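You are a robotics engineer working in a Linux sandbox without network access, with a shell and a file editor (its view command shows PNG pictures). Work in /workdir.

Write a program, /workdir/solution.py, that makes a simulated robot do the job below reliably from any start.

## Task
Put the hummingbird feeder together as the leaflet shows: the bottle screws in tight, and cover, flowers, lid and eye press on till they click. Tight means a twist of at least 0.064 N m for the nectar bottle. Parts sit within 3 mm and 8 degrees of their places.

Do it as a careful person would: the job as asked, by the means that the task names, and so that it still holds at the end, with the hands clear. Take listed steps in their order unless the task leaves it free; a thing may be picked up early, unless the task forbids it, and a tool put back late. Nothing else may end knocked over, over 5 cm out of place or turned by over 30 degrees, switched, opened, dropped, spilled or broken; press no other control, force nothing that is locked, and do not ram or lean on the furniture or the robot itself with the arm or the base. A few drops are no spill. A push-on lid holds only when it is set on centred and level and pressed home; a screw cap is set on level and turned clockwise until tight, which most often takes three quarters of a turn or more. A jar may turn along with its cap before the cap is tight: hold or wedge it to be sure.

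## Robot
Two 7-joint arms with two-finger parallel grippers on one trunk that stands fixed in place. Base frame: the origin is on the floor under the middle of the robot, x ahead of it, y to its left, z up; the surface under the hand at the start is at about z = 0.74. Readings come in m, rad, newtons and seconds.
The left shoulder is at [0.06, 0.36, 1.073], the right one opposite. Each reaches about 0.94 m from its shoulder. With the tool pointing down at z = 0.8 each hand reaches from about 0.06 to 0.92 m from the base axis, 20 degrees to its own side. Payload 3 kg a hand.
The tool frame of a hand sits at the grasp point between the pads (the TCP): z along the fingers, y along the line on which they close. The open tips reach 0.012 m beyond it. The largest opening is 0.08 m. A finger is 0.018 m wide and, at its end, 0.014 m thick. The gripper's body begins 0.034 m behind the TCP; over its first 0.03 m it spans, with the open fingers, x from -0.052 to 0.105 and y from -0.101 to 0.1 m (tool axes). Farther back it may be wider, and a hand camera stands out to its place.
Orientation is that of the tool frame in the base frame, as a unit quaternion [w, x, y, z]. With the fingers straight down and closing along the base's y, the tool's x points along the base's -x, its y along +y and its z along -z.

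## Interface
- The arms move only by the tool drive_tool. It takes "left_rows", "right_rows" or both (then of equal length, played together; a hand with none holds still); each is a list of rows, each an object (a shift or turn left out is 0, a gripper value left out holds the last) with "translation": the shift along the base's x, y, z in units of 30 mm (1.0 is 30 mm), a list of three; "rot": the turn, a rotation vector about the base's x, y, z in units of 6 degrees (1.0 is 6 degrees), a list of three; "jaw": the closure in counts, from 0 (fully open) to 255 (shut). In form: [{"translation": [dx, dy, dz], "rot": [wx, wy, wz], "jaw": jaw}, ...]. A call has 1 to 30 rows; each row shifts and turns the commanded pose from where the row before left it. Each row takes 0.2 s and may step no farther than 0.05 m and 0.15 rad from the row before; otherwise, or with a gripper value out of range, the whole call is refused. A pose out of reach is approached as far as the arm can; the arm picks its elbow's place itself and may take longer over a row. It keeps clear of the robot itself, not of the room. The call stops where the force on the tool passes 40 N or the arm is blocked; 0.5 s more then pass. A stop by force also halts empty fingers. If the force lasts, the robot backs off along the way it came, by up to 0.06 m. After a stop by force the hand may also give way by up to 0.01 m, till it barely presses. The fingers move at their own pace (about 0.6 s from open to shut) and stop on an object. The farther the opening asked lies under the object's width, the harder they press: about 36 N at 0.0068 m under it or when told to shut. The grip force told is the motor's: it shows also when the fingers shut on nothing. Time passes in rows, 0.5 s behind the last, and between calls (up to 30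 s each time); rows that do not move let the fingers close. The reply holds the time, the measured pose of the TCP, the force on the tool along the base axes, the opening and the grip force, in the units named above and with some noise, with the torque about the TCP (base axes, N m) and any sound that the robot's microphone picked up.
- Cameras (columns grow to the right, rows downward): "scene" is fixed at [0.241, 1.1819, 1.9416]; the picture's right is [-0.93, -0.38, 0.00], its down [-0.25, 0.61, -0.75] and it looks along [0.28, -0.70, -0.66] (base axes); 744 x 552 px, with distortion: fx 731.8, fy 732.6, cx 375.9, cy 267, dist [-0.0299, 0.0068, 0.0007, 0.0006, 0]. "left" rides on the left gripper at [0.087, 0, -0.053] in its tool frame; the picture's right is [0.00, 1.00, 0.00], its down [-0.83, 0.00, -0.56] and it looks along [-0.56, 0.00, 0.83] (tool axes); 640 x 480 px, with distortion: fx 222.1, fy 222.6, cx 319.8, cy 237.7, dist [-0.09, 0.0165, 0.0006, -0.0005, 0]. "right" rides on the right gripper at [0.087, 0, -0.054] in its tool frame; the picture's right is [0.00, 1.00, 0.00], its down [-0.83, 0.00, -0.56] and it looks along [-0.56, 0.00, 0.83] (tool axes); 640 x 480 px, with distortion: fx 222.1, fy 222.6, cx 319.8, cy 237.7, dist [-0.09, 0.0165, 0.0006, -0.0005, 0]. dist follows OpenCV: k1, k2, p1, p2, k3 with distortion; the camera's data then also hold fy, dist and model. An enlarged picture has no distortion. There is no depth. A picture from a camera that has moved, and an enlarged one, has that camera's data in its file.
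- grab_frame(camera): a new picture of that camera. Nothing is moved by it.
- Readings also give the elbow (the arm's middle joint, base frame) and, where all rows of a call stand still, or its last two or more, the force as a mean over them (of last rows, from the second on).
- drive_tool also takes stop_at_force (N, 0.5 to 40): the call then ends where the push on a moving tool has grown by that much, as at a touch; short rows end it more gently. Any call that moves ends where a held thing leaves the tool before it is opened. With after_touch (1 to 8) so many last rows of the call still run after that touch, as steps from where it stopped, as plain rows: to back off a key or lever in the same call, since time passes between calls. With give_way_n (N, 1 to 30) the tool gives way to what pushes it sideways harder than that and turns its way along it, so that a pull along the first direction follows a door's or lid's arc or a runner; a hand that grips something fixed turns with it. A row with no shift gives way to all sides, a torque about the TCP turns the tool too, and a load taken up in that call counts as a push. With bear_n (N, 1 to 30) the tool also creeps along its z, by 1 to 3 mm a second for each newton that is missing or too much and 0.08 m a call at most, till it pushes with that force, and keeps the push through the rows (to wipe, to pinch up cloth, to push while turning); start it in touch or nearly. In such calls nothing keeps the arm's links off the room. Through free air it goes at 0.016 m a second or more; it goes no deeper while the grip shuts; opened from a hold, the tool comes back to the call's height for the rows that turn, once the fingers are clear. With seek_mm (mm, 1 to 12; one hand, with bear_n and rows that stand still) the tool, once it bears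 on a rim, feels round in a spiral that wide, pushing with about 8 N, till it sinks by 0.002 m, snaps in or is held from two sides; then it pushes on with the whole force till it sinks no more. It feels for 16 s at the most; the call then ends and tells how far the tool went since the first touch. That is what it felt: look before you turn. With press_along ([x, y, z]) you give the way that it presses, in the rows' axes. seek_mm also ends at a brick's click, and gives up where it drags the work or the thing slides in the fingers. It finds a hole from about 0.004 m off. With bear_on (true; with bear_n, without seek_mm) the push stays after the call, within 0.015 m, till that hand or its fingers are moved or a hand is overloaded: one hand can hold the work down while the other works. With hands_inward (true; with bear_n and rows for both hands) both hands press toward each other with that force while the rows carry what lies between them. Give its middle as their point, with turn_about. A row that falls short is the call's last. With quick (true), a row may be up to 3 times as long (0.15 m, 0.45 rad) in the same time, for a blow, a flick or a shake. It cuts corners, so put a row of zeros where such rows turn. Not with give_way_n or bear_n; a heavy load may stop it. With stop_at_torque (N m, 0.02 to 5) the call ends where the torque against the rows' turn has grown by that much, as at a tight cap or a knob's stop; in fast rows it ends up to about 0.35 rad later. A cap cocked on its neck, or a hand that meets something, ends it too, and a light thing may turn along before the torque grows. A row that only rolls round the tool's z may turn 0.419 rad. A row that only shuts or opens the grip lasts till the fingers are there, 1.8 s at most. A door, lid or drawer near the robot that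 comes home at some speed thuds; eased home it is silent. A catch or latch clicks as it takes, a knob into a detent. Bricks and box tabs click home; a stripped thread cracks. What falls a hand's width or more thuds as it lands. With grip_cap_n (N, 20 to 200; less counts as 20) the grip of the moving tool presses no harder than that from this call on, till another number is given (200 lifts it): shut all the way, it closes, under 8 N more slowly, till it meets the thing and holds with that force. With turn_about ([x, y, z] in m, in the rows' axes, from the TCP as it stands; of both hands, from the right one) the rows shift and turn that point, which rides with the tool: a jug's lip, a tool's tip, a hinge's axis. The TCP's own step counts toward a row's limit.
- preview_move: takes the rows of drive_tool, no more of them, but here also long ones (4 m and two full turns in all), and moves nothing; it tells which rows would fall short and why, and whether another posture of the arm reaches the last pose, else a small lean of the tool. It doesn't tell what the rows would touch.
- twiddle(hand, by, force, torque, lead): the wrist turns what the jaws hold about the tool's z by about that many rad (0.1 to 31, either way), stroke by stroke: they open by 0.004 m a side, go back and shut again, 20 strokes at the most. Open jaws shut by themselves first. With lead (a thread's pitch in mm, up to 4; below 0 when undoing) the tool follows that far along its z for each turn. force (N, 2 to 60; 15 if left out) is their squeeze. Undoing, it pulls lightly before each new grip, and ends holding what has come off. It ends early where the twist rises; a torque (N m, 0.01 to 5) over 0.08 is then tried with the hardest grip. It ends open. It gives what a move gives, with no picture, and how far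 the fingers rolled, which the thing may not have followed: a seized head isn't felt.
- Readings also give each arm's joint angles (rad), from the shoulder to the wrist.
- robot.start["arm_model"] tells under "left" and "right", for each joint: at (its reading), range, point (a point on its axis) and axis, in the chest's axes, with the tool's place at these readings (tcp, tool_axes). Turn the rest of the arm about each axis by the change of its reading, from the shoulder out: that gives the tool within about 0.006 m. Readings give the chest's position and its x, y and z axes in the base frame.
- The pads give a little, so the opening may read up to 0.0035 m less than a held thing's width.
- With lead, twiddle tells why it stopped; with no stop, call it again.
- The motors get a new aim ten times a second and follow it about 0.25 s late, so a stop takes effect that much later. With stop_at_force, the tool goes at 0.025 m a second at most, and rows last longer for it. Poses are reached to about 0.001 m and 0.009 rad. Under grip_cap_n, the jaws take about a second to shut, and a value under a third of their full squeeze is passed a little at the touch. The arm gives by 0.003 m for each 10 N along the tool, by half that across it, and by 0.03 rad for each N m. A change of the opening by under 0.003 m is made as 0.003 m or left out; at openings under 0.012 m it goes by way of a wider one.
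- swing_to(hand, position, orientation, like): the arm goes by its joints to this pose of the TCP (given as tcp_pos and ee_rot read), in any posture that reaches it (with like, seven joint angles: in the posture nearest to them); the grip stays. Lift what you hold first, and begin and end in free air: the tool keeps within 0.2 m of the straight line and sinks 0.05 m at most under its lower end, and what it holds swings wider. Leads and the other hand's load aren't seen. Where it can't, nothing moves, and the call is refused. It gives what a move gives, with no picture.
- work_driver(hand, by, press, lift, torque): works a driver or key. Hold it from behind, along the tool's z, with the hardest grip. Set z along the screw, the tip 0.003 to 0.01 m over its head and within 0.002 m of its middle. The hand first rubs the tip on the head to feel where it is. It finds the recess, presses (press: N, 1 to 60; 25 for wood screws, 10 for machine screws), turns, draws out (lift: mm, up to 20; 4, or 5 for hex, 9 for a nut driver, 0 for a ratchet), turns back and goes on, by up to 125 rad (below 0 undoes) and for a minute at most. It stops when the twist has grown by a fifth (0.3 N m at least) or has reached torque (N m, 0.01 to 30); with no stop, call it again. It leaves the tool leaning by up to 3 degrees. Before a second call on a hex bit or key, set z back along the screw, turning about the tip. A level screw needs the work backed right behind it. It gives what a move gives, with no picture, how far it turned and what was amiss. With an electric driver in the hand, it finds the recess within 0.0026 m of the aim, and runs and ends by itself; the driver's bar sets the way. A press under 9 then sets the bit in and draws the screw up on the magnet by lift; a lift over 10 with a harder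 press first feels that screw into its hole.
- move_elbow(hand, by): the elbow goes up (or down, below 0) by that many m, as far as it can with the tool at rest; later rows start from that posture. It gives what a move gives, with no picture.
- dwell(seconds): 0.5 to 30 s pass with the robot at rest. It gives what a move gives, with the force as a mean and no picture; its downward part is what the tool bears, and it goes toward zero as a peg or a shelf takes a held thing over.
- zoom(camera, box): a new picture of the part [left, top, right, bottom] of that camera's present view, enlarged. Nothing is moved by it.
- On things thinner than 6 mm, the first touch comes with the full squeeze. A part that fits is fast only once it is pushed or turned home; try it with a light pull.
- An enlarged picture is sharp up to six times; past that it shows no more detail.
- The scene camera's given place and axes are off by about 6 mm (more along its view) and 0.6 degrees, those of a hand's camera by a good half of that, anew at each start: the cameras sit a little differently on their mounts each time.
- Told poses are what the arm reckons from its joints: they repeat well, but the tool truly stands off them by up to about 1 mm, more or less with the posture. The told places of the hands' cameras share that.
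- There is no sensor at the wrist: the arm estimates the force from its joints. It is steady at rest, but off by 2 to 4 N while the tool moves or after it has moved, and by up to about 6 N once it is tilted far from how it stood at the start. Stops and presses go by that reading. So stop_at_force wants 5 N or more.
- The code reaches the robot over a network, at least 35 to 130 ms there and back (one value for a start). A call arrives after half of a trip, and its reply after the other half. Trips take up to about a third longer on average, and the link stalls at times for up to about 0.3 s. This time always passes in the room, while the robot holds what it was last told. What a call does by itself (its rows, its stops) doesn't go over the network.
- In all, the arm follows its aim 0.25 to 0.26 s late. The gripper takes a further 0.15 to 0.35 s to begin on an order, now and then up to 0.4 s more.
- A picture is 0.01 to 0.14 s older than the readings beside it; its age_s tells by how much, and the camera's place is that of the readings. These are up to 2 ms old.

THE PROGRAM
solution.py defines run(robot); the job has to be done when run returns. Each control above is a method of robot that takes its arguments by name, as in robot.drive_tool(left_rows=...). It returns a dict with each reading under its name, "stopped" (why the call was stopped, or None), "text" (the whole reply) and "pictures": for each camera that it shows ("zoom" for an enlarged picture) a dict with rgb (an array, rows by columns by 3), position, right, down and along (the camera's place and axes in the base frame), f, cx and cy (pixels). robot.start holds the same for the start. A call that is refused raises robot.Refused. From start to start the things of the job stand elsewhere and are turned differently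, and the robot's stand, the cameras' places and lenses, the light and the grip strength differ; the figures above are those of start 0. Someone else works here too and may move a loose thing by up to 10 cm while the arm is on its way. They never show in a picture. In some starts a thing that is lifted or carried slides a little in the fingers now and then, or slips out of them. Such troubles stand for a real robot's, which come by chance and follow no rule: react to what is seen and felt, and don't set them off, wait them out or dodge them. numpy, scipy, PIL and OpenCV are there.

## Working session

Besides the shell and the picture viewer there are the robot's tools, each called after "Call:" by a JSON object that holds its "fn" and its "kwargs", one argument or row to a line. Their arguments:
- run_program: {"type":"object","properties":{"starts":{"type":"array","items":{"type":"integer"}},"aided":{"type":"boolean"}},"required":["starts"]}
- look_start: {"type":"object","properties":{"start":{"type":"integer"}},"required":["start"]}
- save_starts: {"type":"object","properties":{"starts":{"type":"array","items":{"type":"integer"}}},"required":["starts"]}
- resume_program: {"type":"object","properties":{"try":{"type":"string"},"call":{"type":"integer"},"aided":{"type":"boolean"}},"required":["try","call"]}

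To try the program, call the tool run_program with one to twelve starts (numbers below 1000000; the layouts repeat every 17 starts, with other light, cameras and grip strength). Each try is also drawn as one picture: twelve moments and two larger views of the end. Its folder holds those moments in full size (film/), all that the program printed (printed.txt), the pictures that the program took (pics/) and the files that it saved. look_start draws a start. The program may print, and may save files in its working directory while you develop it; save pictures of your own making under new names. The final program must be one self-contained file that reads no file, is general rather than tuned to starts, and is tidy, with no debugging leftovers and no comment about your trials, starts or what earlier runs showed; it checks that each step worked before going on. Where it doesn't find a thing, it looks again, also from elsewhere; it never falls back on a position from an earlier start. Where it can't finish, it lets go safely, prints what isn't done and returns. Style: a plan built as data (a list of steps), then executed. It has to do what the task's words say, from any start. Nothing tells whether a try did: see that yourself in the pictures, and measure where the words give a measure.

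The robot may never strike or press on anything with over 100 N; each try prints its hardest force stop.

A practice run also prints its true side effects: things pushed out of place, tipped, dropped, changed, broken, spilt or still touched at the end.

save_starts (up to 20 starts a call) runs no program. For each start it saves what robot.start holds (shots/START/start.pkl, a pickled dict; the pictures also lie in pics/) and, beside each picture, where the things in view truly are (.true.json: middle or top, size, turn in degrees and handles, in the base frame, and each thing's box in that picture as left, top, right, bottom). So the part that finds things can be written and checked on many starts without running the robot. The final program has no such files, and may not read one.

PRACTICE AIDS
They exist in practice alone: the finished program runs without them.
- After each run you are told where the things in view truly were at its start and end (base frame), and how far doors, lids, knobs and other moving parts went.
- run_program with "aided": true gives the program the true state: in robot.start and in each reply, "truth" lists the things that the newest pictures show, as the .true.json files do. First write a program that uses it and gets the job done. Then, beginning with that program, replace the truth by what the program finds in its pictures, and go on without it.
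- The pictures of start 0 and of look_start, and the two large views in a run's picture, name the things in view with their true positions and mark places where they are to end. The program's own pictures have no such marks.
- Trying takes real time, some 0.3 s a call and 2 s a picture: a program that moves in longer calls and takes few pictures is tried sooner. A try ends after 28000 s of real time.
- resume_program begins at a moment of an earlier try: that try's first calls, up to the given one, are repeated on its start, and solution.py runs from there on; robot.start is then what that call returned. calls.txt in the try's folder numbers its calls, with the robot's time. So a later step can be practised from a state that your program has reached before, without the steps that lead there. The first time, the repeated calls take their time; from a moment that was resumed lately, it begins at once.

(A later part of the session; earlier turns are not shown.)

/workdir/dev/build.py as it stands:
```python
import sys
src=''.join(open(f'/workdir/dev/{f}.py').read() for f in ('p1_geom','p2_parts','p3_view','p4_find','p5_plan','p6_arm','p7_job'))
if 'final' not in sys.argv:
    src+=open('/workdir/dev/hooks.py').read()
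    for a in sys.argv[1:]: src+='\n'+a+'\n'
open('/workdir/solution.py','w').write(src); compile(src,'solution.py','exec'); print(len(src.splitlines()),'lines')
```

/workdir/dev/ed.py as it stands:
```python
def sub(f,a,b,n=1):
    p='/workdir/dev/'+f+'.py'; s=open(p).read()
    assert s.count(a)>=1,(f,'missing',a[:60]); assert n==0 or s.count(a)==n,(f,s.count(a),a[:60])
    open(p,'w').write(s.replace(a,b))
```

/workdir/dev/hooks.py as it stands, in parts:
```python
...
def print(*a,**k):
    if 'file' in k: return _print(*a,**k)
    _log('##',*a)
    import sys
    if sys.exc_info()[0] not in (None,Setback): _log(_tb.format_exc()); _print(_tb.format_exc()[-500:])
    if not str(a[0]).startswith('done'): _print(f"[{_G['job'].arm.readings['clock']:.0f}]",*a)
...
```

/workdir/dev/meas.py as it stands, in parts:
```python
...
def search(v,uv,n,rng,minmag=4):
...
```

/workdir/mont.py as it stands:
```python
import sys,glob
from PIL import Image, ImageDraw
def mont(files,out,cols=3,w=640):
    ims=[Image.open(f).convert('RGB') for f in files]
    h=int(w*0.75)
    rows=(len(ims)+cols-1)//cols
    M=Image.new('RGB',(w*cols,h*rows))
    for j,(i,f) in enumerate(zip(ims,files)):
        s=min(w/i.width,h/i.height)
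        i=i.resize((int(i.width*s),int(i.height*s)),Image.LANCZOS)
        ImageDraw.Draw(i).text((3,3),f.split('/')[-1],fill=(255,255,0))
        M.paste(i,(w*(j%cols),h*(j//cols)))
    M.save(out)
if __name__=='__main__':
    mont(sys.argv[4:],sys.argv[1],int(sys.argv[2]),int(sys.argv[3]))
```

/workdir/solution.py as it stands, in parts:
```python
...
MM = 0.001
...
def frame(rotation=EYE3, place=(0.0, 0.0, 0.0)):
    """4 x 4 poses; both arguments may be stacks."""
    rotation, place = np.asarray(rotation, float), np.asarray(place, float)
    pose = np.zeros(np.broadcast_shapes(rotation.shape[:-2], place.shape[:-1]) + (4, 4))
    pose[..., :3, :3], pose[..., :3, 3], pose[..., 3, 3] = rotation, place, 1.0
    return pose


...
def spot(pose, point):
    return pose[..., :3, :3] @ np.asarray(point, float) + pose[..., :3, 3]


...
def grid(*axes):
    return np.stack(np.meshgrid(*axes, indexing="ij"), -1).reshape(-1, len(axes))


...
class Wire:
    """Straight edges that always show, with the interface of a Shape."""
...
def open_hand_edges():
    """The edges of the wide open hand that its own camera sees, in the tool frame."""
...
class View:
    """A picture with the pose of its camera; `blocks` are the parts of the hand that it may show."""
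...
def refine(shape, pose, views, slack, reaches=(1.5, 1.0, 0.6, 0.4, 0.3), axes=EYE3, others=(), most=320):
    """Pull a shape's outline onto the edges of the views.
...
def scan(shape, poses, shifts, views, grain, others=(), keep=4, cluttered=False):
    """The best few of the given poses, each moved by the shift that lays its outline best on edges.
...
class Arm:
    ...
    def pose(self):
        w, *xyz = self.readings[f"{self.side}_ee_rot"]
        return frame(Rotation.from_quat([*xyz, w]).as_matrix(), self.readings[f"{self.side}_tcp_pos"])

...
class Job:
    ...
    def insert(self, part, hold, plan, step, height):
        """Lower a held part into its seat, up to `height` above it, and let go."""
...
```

Call:
{"fn": "run_program", "kwargs": {
  "starts": [108,109,110,111,112,113]
}}

```text
start 108: the program ran to its end; ended at 634 s after 456 calls; force stops 0; side effects: none; picture: runs/040_start108/film.png
truly, at the start (base frame, m): feeder basin middle [0.825, 0.103, 0.754], turned 94.0 degrees; float valve middle [0.549, 0.096, 0.751], turned -175.0 degrees; feeder cover middle [0.844, 0.309, 0.757], turned -178.0 degrees; feeder flower middle [0.631, 0.035, 0.752], turned -147.0 degrees; feeder flower middle [0.68, -0.005, 0.752], turned -5.0 degrees; feeder flower middle [0.578, -0.13, 0.752], turned 106.0 degrees; feeder flower middle [0.591, 0.098, 0.752], turned 170.0 degrees; feeder flower middle [0.646, -0.291, 0.752], turned -21.0 degrees; nectar bottle middle [0.817, -0.27, 0.766], turned -5.0 degrees; bottle lid middle [0.716, 0.359, 0.751], turned 120.0 degrees; hanging eye middle [0.6, -0.025, 0.747], turned 131.0 degrees; parts board middle [0.67, -0.155, 0.751], turned -90.0 degrees; parts board middle [0.82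, -0.125, 0.751], turned -90.0 degrees
truly, at the end (base frame, m): feeder basin middle [0.594, 0.222, 0.754], turned -86.0 degrees; float valve middle [0.593, 0.223, 0.755], turned 141.0 degrees; feeder cover middle [0.594, 0.222, 0.777], turned -159.0 degrees; feeder flower middle [0.635, 0.211, 0.775], turned -140.0 degrees; feeder flower middle [0.617, 0.258, 0.775], turned -68.0 degrees; feeder flower middle [0.566, 0.255, 0.775], turned 148.0 degrees; feeder flower middle [0.596, 0.179, 0.775], turned 148.0 degrees; feeder flower middle [0.554, 0.206, 0.775], turned 4.0 degrees; nectar bottle middle [0.594, 0.222, 0.836], turned -122.0 degrees; bottle lid middle [0.594, 0.222, 0.898], turned 106.0 degrees; hanging eye middle [0.594, 0.222, 0.925], turned 62.0 degrees
done: stand the basin within reach
done: set the float valve into the basin's ring
done: press the cover onto the basin
done: press flower 1 into the cover
done: press flower 2 into the cover
done: press flower 3 into the cover
done: press flower 4 into the cover
done: press flower 5 into the cover
done: screw the bottle in tight
done: press the lid onto the bottle
done: press the eye into the lid

start 109: the program ran to its end; ended at 1069 s after 712 calls; force stops 0; side effects: none; picture: runs/040_start109/film.png
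truly, at the start (base frame, m): feeder basin middle [0.728, 0.246, 0.754], turned -2.0 degrees; float valve middle [0.636, 0.103, 0.751], turned 18.0 degrees; feeder cover middle [0.784, 0.429, 0.757], turned 17.0 degrees; feeder flower middle [0.744, -0.047, 0.752], turned -149.0 degrees; feeder flower middle [0.579, -0.141, 0.752], turned 21.0 degrees; feeder flower middle [0.657, -0.219, 0.75], turned 70.0 degrees; feeder flower middle [0.562, 0.032, 0.752], turned -52.0 degrees; feeder flower middle [0.586, 0.141, 0.752], turned 122.0 degrees; nectar bottle middle [0.802, -0.105, 0.766], turned 0.0 degrees; bottle lid middle [0.593, 0.479, 0.751], turned -23.0 degrees; hanging eye middle [0.83, 0.067, 0.747], turned 109.0 degrees
truly, at the end (base frame, m): feeder basin middle [0.729, 0.248, 0.754], turned -44.0 degrees; float valve middle [0.729, 0.248, 0.755], turned 0.0 degrees; feeder cover middle [0.729, 0.248, 0.777], turned -45.0 degrees; feeder flower middle [0.76, 0.218, 0.775], turned -27.0 degrees; feeder flower middle [0.687, 0.255, 0.775], turned -27.0 degrees; feeder flower middle [0.71, 0.21, 0.775], turned -28.0 degrees; feeder flower middle [0.723, 0.29, 0.775], turned -99.0 degrees; feeder flower middle [0.768, 0.268, 0.775], turned 45.0 degrees; nectar bottle middle [0.729, 0.248, 0.836], turned 0.0 degrees; bottle lid middle [0.729, 0.248, 0.898], turned -77.0 degrees; hanging eye middle [0.729, 0.248, 0.925], turned -10.0 degrees
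done: stand the basin within reach
done: set the float valve into the basin's ring
done: press the cover onto the basin
done: press flower 1 into the cover
done: press flower 2 into the cover
done: press flower 3 into the cover
setback: the flower slipped out of the fingers
setback: the flower slipped out of the fingers
done: press flower 4 into the cover
done: press flower 5 into the cover
setback: the bottle slipped out of the fingers
done: screw the bottle in tight
done: press the lid onto the bottle
setback: the hanging eye slipped out of the fingers
done: press the eye into the lid

start 110: the program ran to its end; ended at 755 s after 521 calls; force stops 0; side effects: none; picture: runs/040_start110/film.png
truly, at the start (base frame, m): feeder basin middle [0.818, -0.004, 0.754], turned -145.0 degrees; float valve middle [0.584, -0.015, 0.751], turned -136.0 degrees; feeder cover middle [0.827, 0.22, 0.757], turned -168.0 degrees; feeder flower middle [0.671, -0.433, 0.752], turned 105.0 degrees; feeder flower middle [0.562, -0.275, 0.752], turned -64.0 degrees; feeder flower middle [0.795, -0.439, 0.752], turned 24.0 degrees; feeder flower middle [0.771, -0.287, 0.752], turned -173.0 degrees; feeder flower middle [0.786, -0.37, 0.752], turned 168.0 degrees; nectar bottle middle [0.533, -0.116, 0.766], turned -103.0 degrees; bottle lid middle [0.627, 0.196, 0.751], turned -100.0 degrees; hanging eye middle [0.812, -0.316, 0.747], turned 81.0 degrees; parts board middle [0.685, -0.236, 0.751], turned -97.0 degrees
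truly, at the end (base frame, m): feeder basin middle [0.686, 0.063, 0.754], turned 125.0 degrees; float valve middle [0.686, 0.063, 0.755], turned -145.0 degrees; feeder cover middle [0.686, 0.063, 0.777], turned -164.0 degrees; feeder flower middle [0.661, 0.098, 0.775], turned 143.0 degrees; feeder flower middle [0.726, 0.048, 0.775], turned -1.0 degrees; feeder flower middle [0.644, 0.051, 0.775], turned -1.0 degrees; feeder flower middle [0.684, 0.02, 0.775], turned -144.0 degrees; feeder flower middle [0.712, 0.097, 0.775], turned 143.0 degrees; nectar bottle middle [0.686, 0.063, 0.836], turned -137.0 degrees; bottle lid middle [0.686, 0.063, 0.898], turned -101.0 degrees; hanging eye middle [0.686, 0.063, 0.925], turned 155.0 degrees; parts board middle [0.685, -0.236, 0.751], turned -97.0 degrees; parts board middle [0.82, -0.225, 0.751], turned -90.0 degrees
done: stand the basin within reach
done: set the float valve into the basin's ring
done: press the cover onto the basin
done: press flower 1 into the cover
done: press flower 2 into the cover
done: press flower 3 into the cover
done: press flower 4 into the cover
done: press flower 5 into the cover
done: screw the bottle in tight
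done: press the lid onto the bottle
done: press the eye into the lid

start 111: the program ran to its end; ended at 741 s after 540 calls; force stops 0; side effects: none; picture: runs/040_start111/film.png
truly, at the start (base frame, m): feeder basin middle [0.833, 0.069, 0.754], turned 163.0 degrees; float valve middle [0.667, 0.04, 0.751], turned 99.0 degrees; feeder cover middle [0.846, 0.3, 0.757], turned 144.0 degrees; feeder flower middle [0.553, -0.103, 0.752], turned -27.0 degrees; feeder flower middle [0.638, 0.229, 0.752], turned -114.0 degrees; feeder flower middle [0.569, 0.116, 0.752], turned 148.0 degrees; feeder flower middle [0.755, -0.254, 0.752], turned 44.0 degrees; feeder flower middle [0.652, 0.115, 0.752], turned -106.0 degrees; nectar bottle middle [0.563, -0.003, 0.766], turned 12.0 degrees; bottle lid middle [0.666, 0.296, 0.751], turned -96.0 degrees; hanging eye middle [0.572, -0.231, 0.747], turned 42.0 degrees; parts board middle [0.67, -0.155, 0.751], turned -90.0 degrees; parts board middle [0.82, -0.125, 0.751], turned -90.0 degrees
truly, at the end (base frame, m): feeder basin middle [0.728, 0.427, 0.754], turned 33.0 degrees; float valve middle [0.728, 0.427, 0.755], turned 29.0 degrees; feeder cover middle [0.728, 0.427, 0.777], turned 178.0 degrees; feeder flower middle [0.685, 0.428, 0.775], turned 52.0 degrees; feeder flower middle [0.762, 0.4, 0.775], turned -92.0 degrees; feeder flower middle [0.716, 0.468, 0.775], turned 125.0 degrees; feeder flower middle [0.713, 0.386, 0.775], turned 51.0 degrees; feeder flower middle [0.764, 0.451, 0.775], turned -164.0 degrees; nectar bottle middle [0.728, 0.427, 0.836], turned 51.0 degrees; bottle lid middle [0.728, 0.427, 0.898], turned -82.0 degrees; hanging eye middle [0.728,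 0.427, 0.925], turned 1.0 degrees
done: stand the basin within reach
done: set the float valve into the basin's ring
done: press the cover onto the basin
done: press flower 1 into the cover
done: press flower 2 into the cover
done: press flower 3 into the cover
done: press flower 4 into the cover
done: press flower 5 into the cover
done: screw the bottle in tight
setback: the lid is not where it was
done: press the lid onto the bottle
done: press the eye into the lid

start 112: the program ran to its end; ended at 837 s after 495 calls; force stops 0; side effects: none; picture: runs/040_start112/film.png
truly, at the start (base frame, m): feeder basin middle [0.74, 0.058, 0.754], turned -116.0 degrees; float valve middle [0.618, 0.228, 0.751], turned -26.0 degrees; feeder cover middle [0.796, 0.295, 0.757], turned 72.0 degrees; feeder flower middle [0.55, -0.331, 0.752], turned 13.0 degrees; feeder flower middle [0.73, -0.376, 0.752], turned -101.0 degrees; feeder flower middle [0.608, -0.405, 0.752], turned 175.0 degrees; feeder flower middle [0.565, 0.1, 0.752], turned 112.0 degrees; feeder flower middle [0.563, -0.219, 0.752], turned 167.0 degrees; nectar bottle middle [0.84, -0.324, 0.766], turned -149.0 degrees; bottle lid middle [0.562, -0.044, 0.751], turned -120.0 degrees; hanging eye middle [0.609, -0.137, 0.747], turned -8.0 degrees; parts board middle [0.67, -0.24, 0.751], turned -95.0 degrees; parts board middle [0.82, -0.225, 0.751], turned -90.0 degrees
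truly, at the end (base frame, m): feeder basin middle [0.74, 0.058, 0.754], turned -116.0 degrees; float valve middle [0.618, 0.228, 0.751], turned -26.0 degrees; feeder cover middle [0.796, 0.295, 0.757], turned 72.0 degrees; feeder flower middle [0.55, -0.331, 0.752], turned 13.0 degrees; feeder flower middle [0.73, -0.376, 0.752], turned -101.0 degrees; feeder flower middle [0.608, -0.405, 0.752], turned 175.0 degrees; feeder flower middle [0.565, 0.1, 0.752], turned 112.0 degrees; feeder flower middle [0.563, -0.219, 0.752], turned 167.0 degrees; nectar bottle middle [0.84, -0.324, 0.766], turned -149.0 degrees; bottle lid middle [0.562, -0.044, 0.751], turned -120.0 degrees; hanging eye middle [0.609, -0.137, 0.747], turned -8.0 degrees; parts board middle [0.67, -0.24, 0.751], turned -95.0 degrees; parts board middle [0.82, -0.225, 0.751], turned -90.0 degrees
setback: the basin is not where it was
setback: the basin is not where it was
setback: the basin is not where it was
setback: the basin is not where it was
setback: the basin is not where it was
setback: the basin is not where it was
NOT done: stand the basin within reach
NOT done: set the float valve into the basin's ring
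NOT done: press the cover onto the basin
NOT done: press flower 1 into the cover
NOT done: press flower 2 into the cover
NOT done: press flower 3 into the cover
NOT done: press flower 4 into the cover
NOT done: press flower 5 into the cover
NOT done: screw the bottle in tight
NOT done: press the lid onto the bottle
NOT done: press the eye into the lid

start 113: the program ran to its end; ended at 798 s after 570 calls; force stops 0; side effects: none; picture: runs/040_start113/film.png
truly, at the start (base frame, m): feeder basin middle [0.772, 0.008, 0.754], turned 24.0 degrees; float valve middle [0.575, -0.156, 0.751], turned 57.0 degrees; feeder cover middle [0.79, 0.222, 0.757], turned 13.0 degrees; feeder flower middle [0.55, -0.246, 0.752], turned 153.0 degrees; feeder flower middle [0.571, 0.047, 0.752], turned -51.0 degrees; feeder flower middle [0.762, -0.282, 0.752], turned -152.0 degrees; feeder flower middle [0.669, -0.422, 0.752], turned 52.0 degrees; feeder flower middle [0.877, -0.331, 0.752], turned -94.0 degrees; nectar bottle middle [0.911, -0.215, 0.766], turned -96.0 degrees; bottle lid middle [0.586, 0.198, 0.751], turned -125.0 degrees; hanging eye middle [0.812, -0.362, 0.747], turned 106.0 degrees; parts board middle [0.677, -0.244, 0.751], turned -101.0 degrees; parts board middle [0.82, -0.225, 0.751], turned -90.0 degrees
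truly, at the end (base frame, m): feeder basin middle [0.672, -0.024, 0.754], turned -53.0 degrees; float valve middle [0.672, -0.024, 0.755], turned 21.0 degrees; feeder cover middle [0.672, -0.024, 0.777], turned -53.0 degrees; feeder flower middle [0.671, 0.019, 0.775], turned -179.0 degrees; feeder flower middle [0.713, -0.01, 0.775], turned -107.0 degrees; feeder flower middle [0.698, -0.058, 0.775], turned -179.0 degrees; feeder flower middle [0.647, -0.059, 0.775], turned 38.0 degrees; feeder flower middle [0.631, -0.012, 0.775], turned 109.0 degrees; nectar bottle middle [0.672, -0.024, 0.836], turned 180.0 degrees; bottle lid middle [0.672, -0.024, 0.898], turned -159.0 degrees; hanging eye middle [0.672, -0.024, 0.925], turned 13.0 degrees; parts board middle [0.677, -0.244, 0.751], turned -101.0 degrees
done: stand the basin within reach
done: set the float valve into the basin's ring
done: press the cover onto the basin
done: press flower 1 into the cover
done: press flower 2 into the cover
done: press flower 3 into the cover
done: press flower 4 into the cover
done: press flower 5 into the cover
done: screw the bottle in tight
done: press the lid onto the bottle
setback: the hanging eye slipped out of the fingers
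done: press the eye into the lid
```

```bash
cd /workdir; md5sum solution.py; ls runs/040_start112/pics | head -70 | tr '\n' ' '; echo; sed -n 1,60p runs/040_start112/calls.txt | tr '\n' ';'
```

```text
b2083ebff9e6f72ff2374815b8228fa3  solution.py
000_left.json 000_left.png 000_right.json 000_right.png 000_scene.json 000_scene.png 001_left.json 001_left.png 002_right.json 002_right.png 007_zoom.json 007_zoom.png 008_zoom.json 008_zoom.png 009_zoom.json 009_zoom.png 010_zoom.json 010_zoom.png 013_zoom.json 013_zoom.png 014_zoom.json 014_zoom.png 015_zoom.json 015_zoom.png 019_zoom.json 019_zoom.png 020_zoom.json 020_zoom.png 021_zoom.json 021_zoom.png 026_zoom.json 026_zoom.png 027_zoom.json 027_zoom.png 028_zoom.json 028_zoom.png 029_zoom.json 029_zoom.png 033_zoom.json 033_zoom.png 034_zoom.json 034_zoom.png 035_zoom.json 035_zoom.png 036_zoom.json 036_zoom.png 039_zoom.json 039_zoom.png 040_zoom.json 040_zoom.png 041_zoom.json 041_zoom.png 042_zoom.json 042_zoom.png 048_zoom.json 048_zoom.png 049_zoom.json 049_zoom.png 050_zoom.json 050_zoom.png 053_zoom.json 053_zoom.png 054_zoom.json 054_zoom.png 055_zoom.json 055_zoom.png 059_zoom.json 059_zoom.png 060_zoom.json 060_zoom.png 
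1 0.1 s grab_frame;2 0.1 s grab_frame;3 3.5 s drive_tool;4 7.3 s drive_tool;5 8.3 s dwell;6 8.4 s zoom;7 8.6 s zoom;8 8.6 s zoom;9 8.7 s zoom;10 10.8 s drive_tool;11 11.9 s dwell;12 11.9 s zoom;13 12.0 s zoom;14 12.0 s zoom;15 14.2 s drive_tool;16 15.3 s dwell;17 15.3 s zoom;18 15.4 s zoom;19 15.4 s zoom;20 17.3 s drive_tool;21 22.0 s drive_tool;22 23.1 s dwell;23 23.1 s zoom;24 23.2 s zoom;25 23.3 s zoom;26 23.4 s zoom;27 26.3 s drive_tool;28 27.4 s dwell;29 27.5 s zoom;30 27.6 s zoom;31 27.7 s zoom;32 27.7 s zoom;33 29.9 s drive_tool;34 30.9 s dwell;35 31.0 s zoom;36 31.1 s zoom;37 31.2 s zoom;38 31.3 s zoom;39 62.8 s drive_tool;40 67.9 s drive_tool;41 68.9 s dwell;42 69.0 s zoom;43 69.0 s zoom;44 69.1 s zoom;45 71.3 s drive_tool;46 72.3 s dwell;47 72.4 s zoom;48 72.4 s zoom;49 72.5 s zoom;50 74.7 s drive_tool;51 75.7 s dwell;52 75.8 s zoom;53 75.8 s zoom;54 75.9 s zoom;55 78.3 s drive_tool;56 83.7 s drive_tool;57 84.7 s dwell;58 84.8 s zoom;59 84.9 s zoom;60 85.0 s zoom;
```

View /workdir/runs/040_start112/film.png

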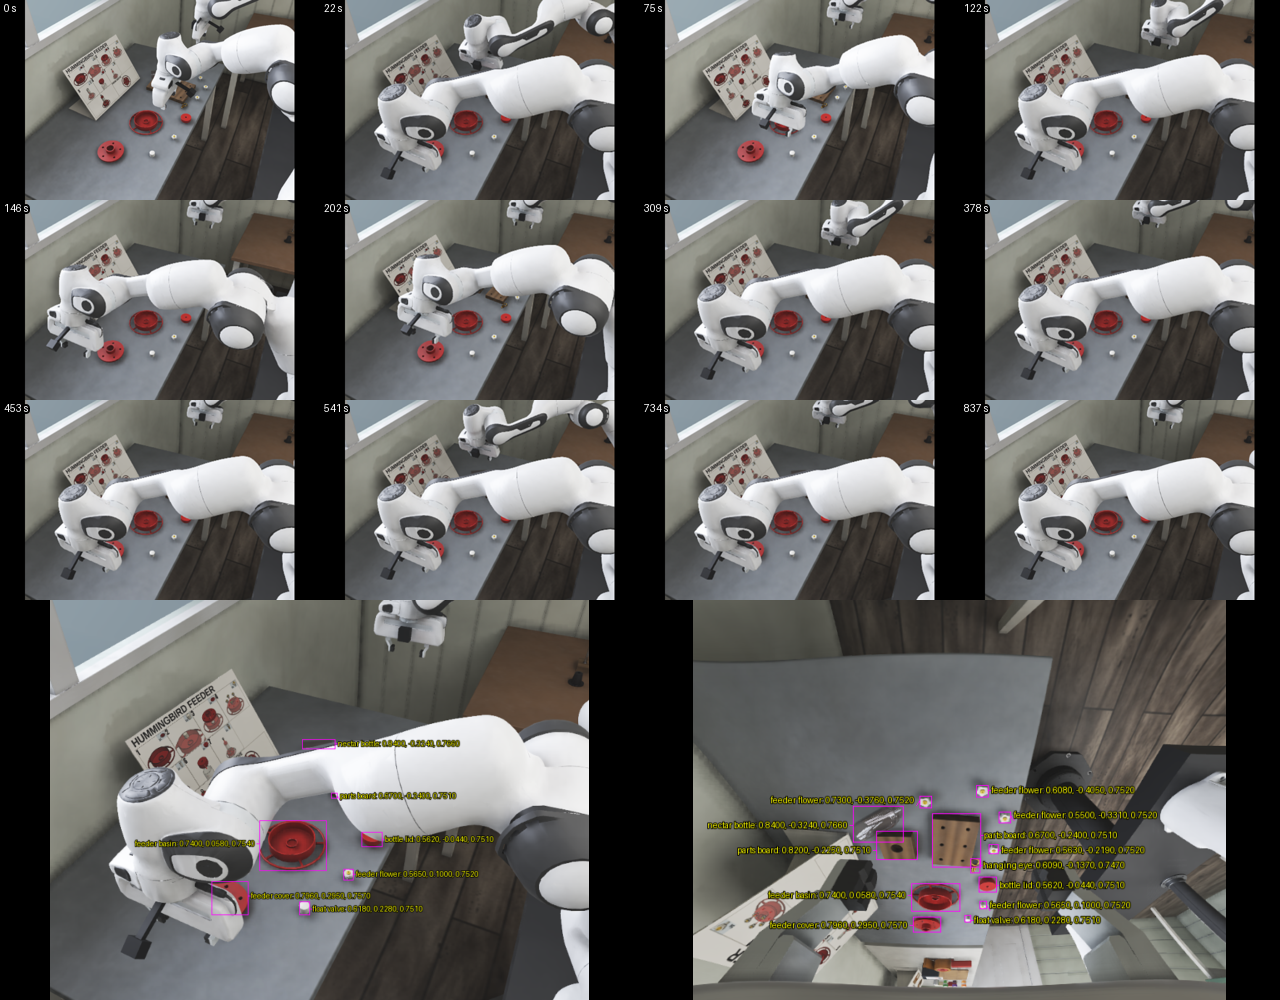

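```bash
cd /workdir; python mont.py /tmp/a.png 3 420 runs/040_start112/pics/{007,008,009,026,027,028,033,039,002_right.png}* 2>&1 | tail -2; cat runs/040_start112/pics/026_zoom.json; python mont.py /tmp/a.png 3 420 runs/040_start112/pics/{007,008,009,026,027,028,033,039}_zoom.png runs/040_start112/pics/002_right.png; cat dev/dv.py | head -40; tail -5 dev/hooks.py >/dev/null
```

```text
    raise UnidentifiedImageError(msg)
PIL.UnidentifiedImageError: cannot identify image file 'runs/040_start112/pics/007_zoom.json'
{"position": [0.6984, -0.1223, 1.0993], "right": [-1.0, 0.0033, -0.0027], "down": [0.0024, 0.9596, 0.2813], "along": [0.0035, 0.2813, -0.9596], "f": 305.3, "cx": 317.2, "cy": 99.9, "age_s": 0.016}import sys,time,os
os.chdir('/workdir/dev')
for f in ('p1_geom','p2_parts','p3_view','p4_find','p5_plan','sdata'): exec(compile(open(f+'.py').read(),f+'.py','exec'))
TABLE=0.74
NAMES={'feeder basin':BASIN,'float valve':VALVE,'feeder cover':COVER,'feeder flower':FLOWER,'nectar bottle':BOTTLE,'bottle lid':LID,'hanging eye':EYE,'leaflet':LEAFLET}
def tk(t): return NAMES.get(t['name']) or (LONG_BOARD if t['size'][0]>0.1 else SQUARE_BOARD)
def nearest(T,th):
    c=[(norm((np.array(t['centre'])-th.middle)[:2]),t) for t in T if tk(t) is th.kind]
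    return min(c,key=lambda p:p[0])
KN={k.name:k for k in (BASIN,COVER,VALVE,FLOWER,BOTTLE,LID,EYE,LONG_BOARD,SQUARE_BOARD,LEAFLET)}
def crop(v,p,half,things=(),n=320,label='',others=()):
    c=v.project(np.array(p)); h=half*v.scale(np.array(p))
    M=np.array([[2*h/n,0,c[0]-h],[0,2*h/n,c[1]-h]])
    im=cv2.warpAffine(v.rgb,M,(n,n),flags=cv2.WARP_INVERSE_MAP|cv2.INTER_CUBIC)
    for th in things:
        px=trace(th.kind.shape,th.pose,v,260,others)[2]
        for u in (px-M[:,2])/M[0,0]: cv2.circle(im,(int(u[0]*16),int(u[1]*16)),10,(0,255,0),-1,cv2.LINE_AA,4)
    cv2.putText(im,label,(5,16),0,.5,(255,255,0),1); return im

def layout(L):
    K,lo,hi=pickle.load(open(f'/workdir/dev/known{L}.pkl','rb'))
    return [Thing(KN[n],p,su) for n,p,su in K],lo,hi
def pv(run,n):
    V=[]
    for d in pickle.load(open(glob.glob(f'/workdir/runs/{run}*/v{n:03d}.pkl')[0],'rb')):
        v=View(dict(rgb=cv2.imdecode(d['jpg'],1),f=d['focal'][0],fy=d['focal'][1],cx=d['centre'][0]+.5,cy=d['centre'][1]+.5),d['pose'],d['blocks']); v.fit=d['fit']; V.append(v)
    return V
def sheet(ims,cols,f='/tmp/a.png'):
    ims=ims+[ims[0]*0]*(-len(ims)%cols)
    cv2.imwrite(f,np.vstack([np.hstack(ims[i:i+cols]) for i in range(0,len(ims),cols)])[...,::-1])
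```

View /tmp/a.png

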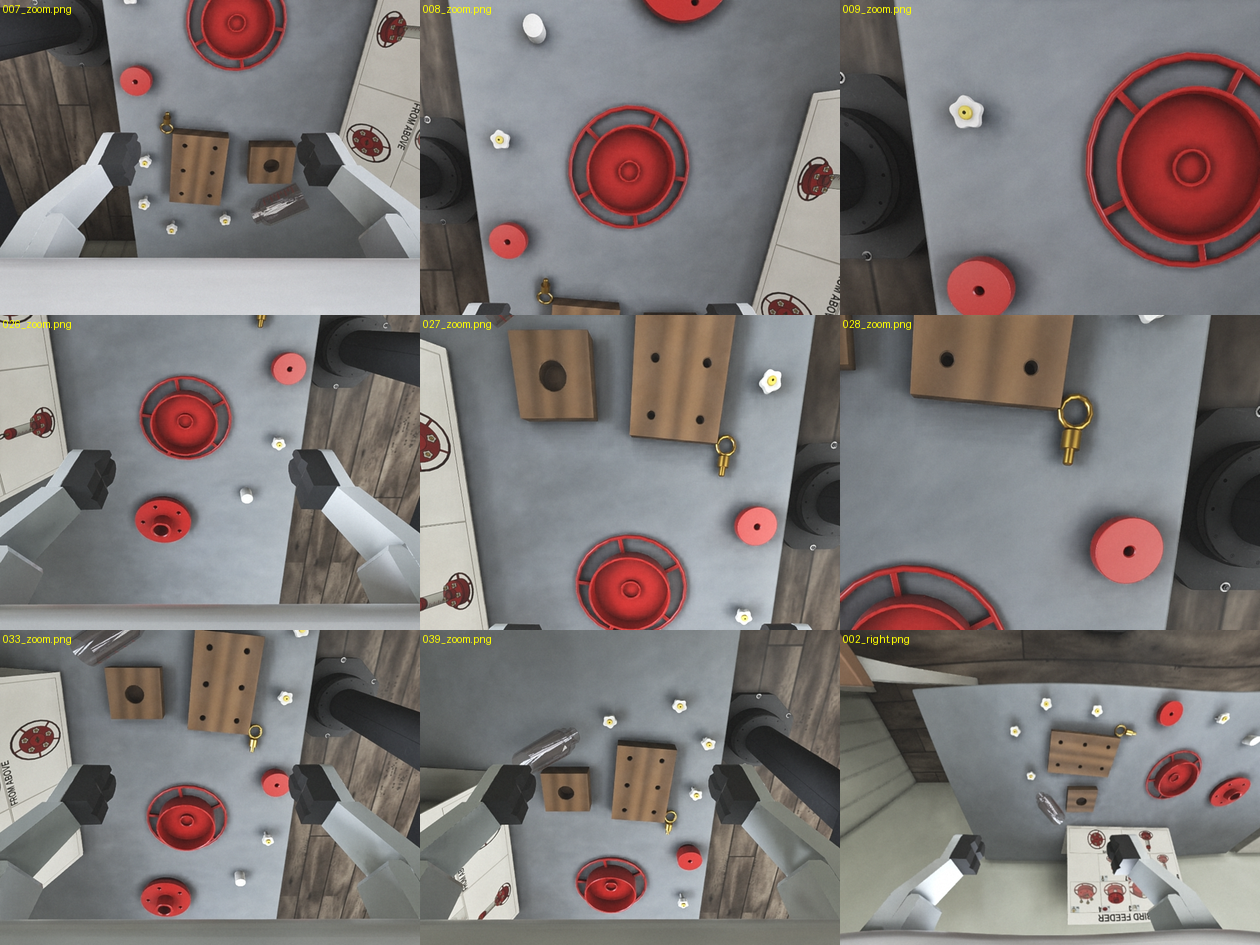

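```bash
cd /workdir/dev; cat > c1.py <<'EOF'
import sys,json,glob,pickle
sys.path.insert(0,'/workdir'); sys.dont_write_bytecode=True
from solution import *
def load(p):
    d=json.load(open(p+'.json')); d['rgb']=cv2.imread(p+'.png')[...,::-1].copy(); return d
R='/workdir/runs/040_start112/pics/'
print(open(R+'000_right.json').read()); print(open(R+'000_left.json').read())
mount=frame(Rotation.from_matrix(np.array([[0,1,0],[-.83,0,-.56],[-.56,0,.83]]).T).as_matrix(),(.087,0,-.054))
edges=Wire(open_hand_edges(),mount[:3,3])
for n in ('007','026','033','039'):
    v=[View(load(R+n+'_zoom'),mount)]
    for half in (6,12):
        steps=np.arange(-half,half+1)*1.5*MM
        for first in scan(edges,[np.eye(4)],grid(steps,steps,steps),v,1.5*MM,keep=3):
            m=refine(edges,first,v,(3,3,3,.2,.2,.2),(2,1.5,1,.7,.5,.4))
            print(n,half,np.round(first[:3,3]*1000,1),np.round((spot(m.pose,mount[:3,3])-mount[:3,3])*1000,1),np.round(np.degrees(Rotation.from_matrix(m.pose[:3,:3]).as_rotvec()),2),round(m.support,2))
EOF
python c1.py; grep -h "calibrated.*False" /workdir/runs/*/log.txt | wc -l;  grep -l "calibrated.*False" /workdir/runs/*/log.txt; ls /workdir/shots | wc -l; ls /workdir/shots/0
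```

```text
{"position": [0.5196, -0.3271, 1.1208], "right": [0.0002, 1.0, 0.0], "down": [0.8272, -0.0001, 0.5619], "along": [0.5619, -0.0001, -0.8272], "f": 222.1, "cx": 319.8, "cy": 237.7, "fy": 222.6, "dist": [-0.09, 0.0165, 0.0006, -0.0005, 0], "model": "radial", "age_s": 0.039}
{"position": [0.4921, 0.1419, 1.0775], "right": [-0.0004, 1.0, -0.0001], "down": [0.8272, 0.0003, 0.5618], "along": [0.5618, 0.0002, -0.8272], "f": 222.1, "cx": 319.8, "cy": 237.7, "fy": 222.6, "dist": [-0.09, 0.0165, 0.0006, -0.0005, 0], "model": "radial", "age_s": 0.022}
007 6 [ 0.   4.5 -4.5] [ 0.1  4.5 -4.1] [-0.05  0.02  0.08] 0.91
007 6 [-1.5  3.  -3. ] [ 0.1  4.5 -4.1] [-0.05  0.02  0.07] 0.91
007 6 [ 3.   6.  -4.5] [ 0.1  4.5 -4.1] [-0.05  0.02  0.09] 0.91
007 12 [ 0.   4.5 -4.5] [ 0.1  4.5 -4.1] [-0.05  0.02  0.08] 0.91
007 12 [-1.5  3.  -3. ] [ 0.1  4.5 -4.1] [-0.05  0.02  0.07] 0.91
007 12 [ 3.   6.  -4.5] [ 0.1  4.5 -4.1] [-0.05  0.02  0.09] 0.91
026 6 [ 6. -3. -9.] [  7.7  -2.8 -10.5] [ 0.06 -0.2  -0.06] 0.92
026 6 [ 4.5  0.  -9. ] [ 4.2 -0.5 -8.9] [ 0.04 -0.03 -0.08] 0.32
026 6 [ 1.5  1.5 -7.5] [ 1.7  1.4 -7.1] [-0.14  0.01  0.03] 0.3
026 12 [  7.5  -3.  -10.5] [  7.7  -2.8 -10.5] [ 0.06 -0.2  -0.06] 0.92
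026 12 [ 10.5  -4.5 -12. ] [  7.7  -2.8 -10.5] [ 0.06 -0.2  -0.07] 0.92
026 12 [  9.   -1.5 -12. ] [  7.7  -2.8 -10.5] [ 0.07 -0.2  -0.05] 0.92
033 6 [ 6. -3. -9.] [  7.7  -2.8 -10.5] [ 0.06 -0.21 -0.06] 0.93
033 6 [ 3. -6. -9.] [ 4.2 -5.2 -9. ] [-0.02 -0.06  0.02] 0.37
033 6 [ 4.5  0.  -9. ] [ 4.5 -0.7 -9.1] [ 0.03 -0.01 -0.05] 0.31
033 12 [  7.5  -3.  -10.5] [  7.7  -2.8 -10.5] [ 0.06 -0.21 -0.06] 0.93
033 12 [ 4.5 -4.5 -9. ] [ 4.2 -5.1 -9.1] [-0.01 -0.07  0.02] 0.37
033 12 [ 10.5  -4.5 -12. ] [  7.7  -2.8 -10.5] [ 0.06 -0.2  -0.06] 0.93
039 6 [ 4.5 -4.5 -9. ] [ 5.6 -4.  -9.4] [ 0.24 -0.12 -0.05] 0.43
039 6 [ 4.5 -1.5 -9. ] [  7.7  -2.7 -10.6] [ 0.07 -0.17 -0.05] 0.88
039 6 [ 7.5 -3.  -9. ] [  7.7  -2.7 -10.5] [ 0.06 -0.17 -0.06] 0.88
039 12 [  7.5  -3.  -10.5] [  7.7  -2.8 -10.6] [ 0.06 -0.17 -0.06] 0.88
039 12 [ 4.5 -4.5 -9. ] [ 5.6 -4.  -9.4] [ 0.24 -0.12 -0.05] 0.43
039 12 [ 10.5  -4.5 -12. ] [  7.7  -2.8 -10.6] [ 0.06 -0.17 -0.06] 0.88
0
17
pics
start.pkl
```

```bash
cd /workdir/dev; cat > /tmp/e.py <<'EOF'
from ed import sub
sub('p6_arm','''        steps = np.arange(-6, 7) * 1.5 * MM
        first = scan(edges, [np.eye(4)], grid(steps, steps, steps), views, 1.5 * MM, keep=1)[0]
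        match = refine(edges, first, views, (3, 3, 3, 0.2, 0.2, 0.2), (2, 1.5, 1, 0.7, 0.5, 0.4))
''','''        steps = np.arange(-14, 15) * 1.5 * MM
        match = max((refine(edges, first, views, (3, 3, 3, 0.2, 0.2, 0.2), (2, 1.5, 1, 0.7, 0.5, 0.4))
                     for first in scan(edges, [np.eye(4)], grid(steps, steps, steps), views, 1.5 * MM, keep=8)),
                    key=lambda match: match.support)
''')
EOF
PYTHONPATH=. python /tmp/e.py; python build.py final; ls /workdir/shots/0/pics; python - <<'EOF'
import re,glob,collections,numpy as np
F=collections.defaultdict(list)
for f in glob.glob('/workdir/runs/0[23]*/log.txt'):
    kind=None
    for l in open(f):
        m=re.search(r'\] take (\D+) at',l)
        if m: kind=m.group(1)
        if ' push ' in l and 'clicked True' in l:
            v=[int(x) for x in re.findall(r'(-?\d+)N/',l)]
            if v: F[kind].append(max(v))
for k,v in F.items(): print(k,len(v),np.percentile(v,[0,10,50,90,100]))
EOF
```

```text
2113 lines
000_left.json
000_left.png
000_left.true.json
000_right.json
000_right.png
000_right.true.json
000_scene.json
000_scene.png
000_scene.true.json
cover 52 [13. 16. 20. 22. 24.]
flower 252 [ 3.  5. 10. 13. 18.]
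lid 30 [12.  14.  17.  21.1 25. ]
hanging eye 23 [16.  16.2 20.  21.  24. ]
```

Call:
{"fn": "save_starts", "kwargs": {
  "starts": [112,200,201,202,203,204,205,206,207,208,209,210,211,212,213,214,215,216,217,218]
}}

```text
shots/112: start.pkl, pics/000_scene.true.json, pics/000_right.true.json, pics/000_left.true.json
shots/200: start.pkl, pics/000_scene.true.json, pics/000_right.true.json, pics/000_left.true.json
shots/201: start.pkl, pics/000_scene.true.json, pics/000_right.true.json, pics/000_left.true.json
shots/202: start.pkl, pics/000_scene.true.json, pics/000_right.true.json, pics/000_left.true.json
shots/203: start.pkl, pics/000_scene.true.json, pics/000_right.true.json, pics/000_left.true.json
shots/204: start.pkl, pics/000_scene.true.json, pics/000_right.true.json, pics/000_left.true.json
shots/205: start.pkl, pics/000_scene.true.json, pics/000_right.true.json, pics/000_left.true.json
shots/206: start.pkl, pics/000_scene.true.json, pics/000_right.true.json, pics/000_left.true.json
shots/207: start.pkl, pics/000_scene.true.json, pics/000_right.true.json, pics/000_left.true.json
shots/208: start.pkl, pics/000_scene.true.json, pics/000_right.true.json, pics/000_left.true.json
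shots/209: start.pkl, pics/000_scene.true.json, pics/000_right.true.json, pics/000_left.true.json
shots/210: start.pkl, pics/000_scene.true.json, pics/000_right.true.json, pics/000_left.true.json
shots/211: start.pkl, pics/000_scene.true.json, pics/000_right.true.json, pics/000_left.true.json
shots/212: start.pkl, pics/000_scene.true.json, pics/000_right.true.json, pics/000_left.true.json
shots/213: start.pkl, pics/000_scene.true.json, pics/000_right.true.json, pics/000_left.true.json
shots/214: start.pkl, pics/000_scene.true.json, pics/000_right.true.json, pics/000_left.true.json
shots/215: start.pkl, pics/000_scene.true.json, pics/000_right.true.json, pics/000_left.true.json
shots/216: start.pkl, pics/000_scene.true.json, pics/000_right.true.json, pics/000_left.true.json
shots/217: start.pkl, pics/000_scene.true.json, pics/000_right.true.json, pics/000_left.true.json
shots/218: start.pkl, pics/000_scene.true.json, pics/000_right.true.json, pics/000_left.true.json
```

Call:
{"fn": "save_starts", "kwargs": {
  "starts": [219,220,221,222,223,224,225,226,227,228,229,230,231,232,233,234,235,236,237,238]
}}

```text
shots/219: start.pkl, pics/000_scene.true.json, pics/000_right.true.json, pics/000_left.true.json
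shots/220: start.pkl, pics/000_scene.true.json, pics/000_right.true.json, pics/000_left.true.json
shots/221: start.pkl, pics/000_scene.true.json, pics/000_right.true.json, pics/000_left.true.json
shots/222: start.pkl, pics/000_scene.true.json, pics/000_right.true.json, pics/000_left.true.json
shots/223: start.pkl, pics/000_scene.true.json, pics/000_right.true.json, pics/000_left.true.json
shots/224: start.pkl, pics/000_scene.true.json, pics/000_right.true.json, pics/000_left.true.json
shots/225: start.pkl, pics/000_scene.true.json, pics/000_right.true.json, pics/000_left.true.json
shots/226: start.pkl, pics/000_scene.true.json, pics/000_right.true.json, pics/000_left.true.json
shots/227: start.pkl, pics/000_scene.true.json, pics/000_right.true.json, pics/000_left.true.json
shots/228: start.pkl, pics/000_scene.true.json, pics/000_right.true.json, pics/000_left.true.json
shots/229: start.pkl, pics/000_scene.true.json, pics/000_right.true.json, pics/000_left.true.json
shots/230: start.pkl, pics/000_scene.true.json, pics/000_right.true.json, pics/000_left.true.json
shots/231: start.pkl, pics/000_scene.true.json, pics/000_right.true.json, pics/000_left.true.json
shots/232: start.pkl, pics/000_scene.true.json, pics/000_right.true.json, pics/000_left.true.json
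shots/233: start.pkl, pics/000_scene.true.json, pics/000_right.true.json, pics/000_left.true.json
shots/234: start.pkl, pics/000_scene.true.json, pics/000_right.true.json, pics/000_left.true.json
shots/235: start.pkl, pics/000_scene.true.json, pics/000_right.true.json, pics/000_left.true.json
shots/236: start.pkl, pics/000_scene.true.json, pics/000_right.true.json, pics/000_left.true.json
shots/237: start.pkl, pics/000_scene.true.json, pics/000_right.true.json, pics/000_left.true.json
shots/238: start.pkl, pics/000_scene.true.json, pics/000_right.true.json, pics/000_left.true.json
```

Call:
{"fn": "save_starts", "kwargs": {
  "starts": [239,240,241,242,243,244,245,246,247,248,249,250,251,252,253,254,255,256,257,258]
}}

```text
shots/239: start.pkl, pics/000_scene.true.json, pics/000_right.true.json, pics/000_left.true.json
shots/240: start.pkl, pics/000_scene.true.json, pics/000_right.true.json, pics/000_left.true.json
shots/241: start.pkl, pics/000_scene.true.json, pics/000_right.true.json, pics/000_left.true.json
shots/242: start.pkl, pics/000_scene.true.json, pics/000_right.true.json, pics/000_left.true.json
shots/243: start.pkl, pics/000_scene.true.json, pics/000_right.true.json, pics/000_left.true.json
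shots/244: start.pkl, pics/000_scene.true.json, pics/000_right.true.json, pics/000_left.true.json
shots/245: start.pkl, pics/000_scene.true.json, pics/000_right.true.json, pics/000_left.true.json
shots/246: start.pkl, pics/000_scene.true.json, pics/000_right.true.json, pics/000_left.true.json
shots/247: start.pkl, pics/000_scene.true.json, pics/000_right.true.json, pics/000_left.true.json
shots/248: start.pkl, pics/000_scene.true.json, pics/000_right.true.json, pics/000_left.true.json
shots/249: start.pkl, pics/000_scene.true.json, pics/000_right.true.json, pics/000_left.true.json
shots/250: start.pkl, pics/000_scene.true.json, pics/000_right.true.json, pics/000_left.true.json
shots/251: start.pkl, pics/000_scene.true.json, pics/000_right.true.json, pics/000_left.true.json
shots/252: start.pkl, pics/000_scene.true.json, pics/000_right.true.json, pics/000_left.true.json
shots/253: start.pkl, pics/000_scene.true.json, pics/000_right.true.json, pics/000_left.true.json
shots/254: start.pkl, pics/000_scene.true.json, pics/000_right.true.json, pics/000_left.true.json
shots/255: start.pkl, pics/000_scene.true.json, pics/000_right.true.json, pics/000_left.true.json
shots/256: start.pkl, pics/000_scene.true.json, pics/000_right.true.json, pics/000_left.true.json
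shots/257: start.pkl, pics/000_scene.true.json, pics/000_right.true.json, pics/000_left.true.json
shots/258: start.pkl, pics/000_scene.true.json, pics/000_right.true.json, pics/000_left.true.json
```

Call:
{"fn": "save_starts", "kwargs": {
  "starts": [259,260,261,262,263,264,265,266,267,268,269,270,271,272,273,274,275,276,277,278]
}}

```text
shots/259: start.pkl, pics/000_scene.true.json, pics/000_right.true.json, pics/000_left.true.json
shots/260: start.pkl, pics/000_scene.true.json, pics/000_right.true.json, pics/000_left.true.json
shots/261: start.pkl, pics/000_scene.true.json, pics/000_right.true.json, pics/000_left.true.json
shots/262: start.pkl, pics/000_scene.true.json, pics/000_right.true.json, pics/000_left.true.json
shots/263: start.pkl, pics/000_scene.true.json, pics/000_right.true.json, pics/000_left.true.json
shots/264: start.pkl, pics/000_scene.true.json, pics/000_right.true.json, pics/000_left.true.json
shots/265: start.pkl, pics/000_scene.true.json, pics/000_right.true.json, pics/000_left.true.json
shots/266: start.pkl, pics/000_scene.true.json, pics/000_right.true.json, pics/000_left.true.json
shots/267: start.pkl, pics/000_scene.true.json, pics/000_right.true.json, pics/000_left.true.json
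shots/268: start.pkl, pics/000_scene.true.json, pics/000_right.true.json, pics/000_left.true.json
shots/269: start.pkl, pics/000_scene.true.json, pics/000_right.true.json, pics/000_left.true.json
shots/270: start.pkl, pics/000_scene.true.json, pics/000_right.true.json, pics/000_left.true.json
shots/271: start.pkl, pics/000_scene.true.json, pics/000_right.true.json, pics/000_left.true.json
shots/272: start.pkl, pics/000_scene.true.json, pics/000_right.true.json, pics/000_left.true.json
shots/273: start.pkl, pics/000_scene.true.json, pics/000_right.true.json, pics/000_left.true.json
shots/274: start.pkl, pics/000_scene.true.json, pics/000_right.true.json, pics/000_left.true.json
shots/275: start.pkl, pics/000_scene.true.json, pics/000_right.true.json, pics/000_left.true.json
shots/276: start.pkl, pics/000_scene.true.json, pics/000_right.true.json, pics/000_left.true.json
shots/277: start.pkl, pics/000_scene.true.json, pics/000_right.true.json, pics/000_left.true.json
shots/278: start.pkl, pics/000_scene.true.json, pics/000_right.true.json, pics/000_left.true.json
```

Call:
{"fn": "save_starts", "kwargs": {
  "starts": [279,280,281,282,283,284,285,286,287,288,289,290,291,292,293,294,295,296,297,298]
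}}

```text
shots/279: start.pkl, pics/000_scene.true.json, pics/000_right.true.json, pics/000_left.true.json
shots/280: start.pkl, pics/000_scene.true.json, pics/000_right.true.json, pics/000_left.true.json
shots/281: start.pkl, pics/000_scene.true.json, pics/000_right.true.json, pics/000_left.true.json
shots/282: start.pkl, pics/000_scene.true.json, pics/000_right.true.json, pics/000_left.true.json
shots/283: start.pkl, pics/000_scene.true.json, pics/000_right.true.json, pics/000_left.true.json
shots/284: start.pkl, pics/000_scene.true.json, pics/000_right.true.json, pics/000_left.true.json
shots/285: start.pkl, pics/000_scene.true.json, pics/000_right.true.json, pics/000_left.true.json
shots/286: start.pkl, pics/000_scene.true.json, pics/000_right.true.json, pics/000_left.true.json
shots/287: start.pkl, pics/000_scene.true.json, pics/000_right.true.json, pics/000_left.true.json
shots/288: start.pkl, pics/000_scene.true.json, pics/000_right.true.json, pics/000_left.true.json
shots/289: start.pkl, pics/000_scene.true.json, pics/000_right.true.json, pics/000_left.true.json
shots/290: start.pkl, pics/000_scene.true.json, pics/000_right.true.json, pics/000_left.true.json
shots/291: start.pkl, pics/000_scene.true.json, pics/000_right.true.json, pics/000_left.true.json
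shots/292: start.pkl, pics/000_scene.true.json, pics/000_right.true.json, pics/000_left.true.json
shots/293: start.pkl, pics/000_scene.true.json, pics/000_right.true.json, pics/000_left.true.json
shots/294: start.pkl, pics/000_scene.true.json, pics/000_right.true.json, pics/000_left.true.json
shots/295: start.pkl, pics/000_scene.true.json, pics/000_right.true.json, pics/000_left.true.json
shots/296: start.pkl, pics/000_scene.true.json, pics/000_right.true.json, pics/000_left.true.json
shots/297: start.pkl, pics/000_scene.true.json, pics/000_right.true.json, pics/000_left.true.json
shots/298: start.pkl, pics/000_scene.true.json, pics/000_right.true.json, pics/000_left.true.json
```

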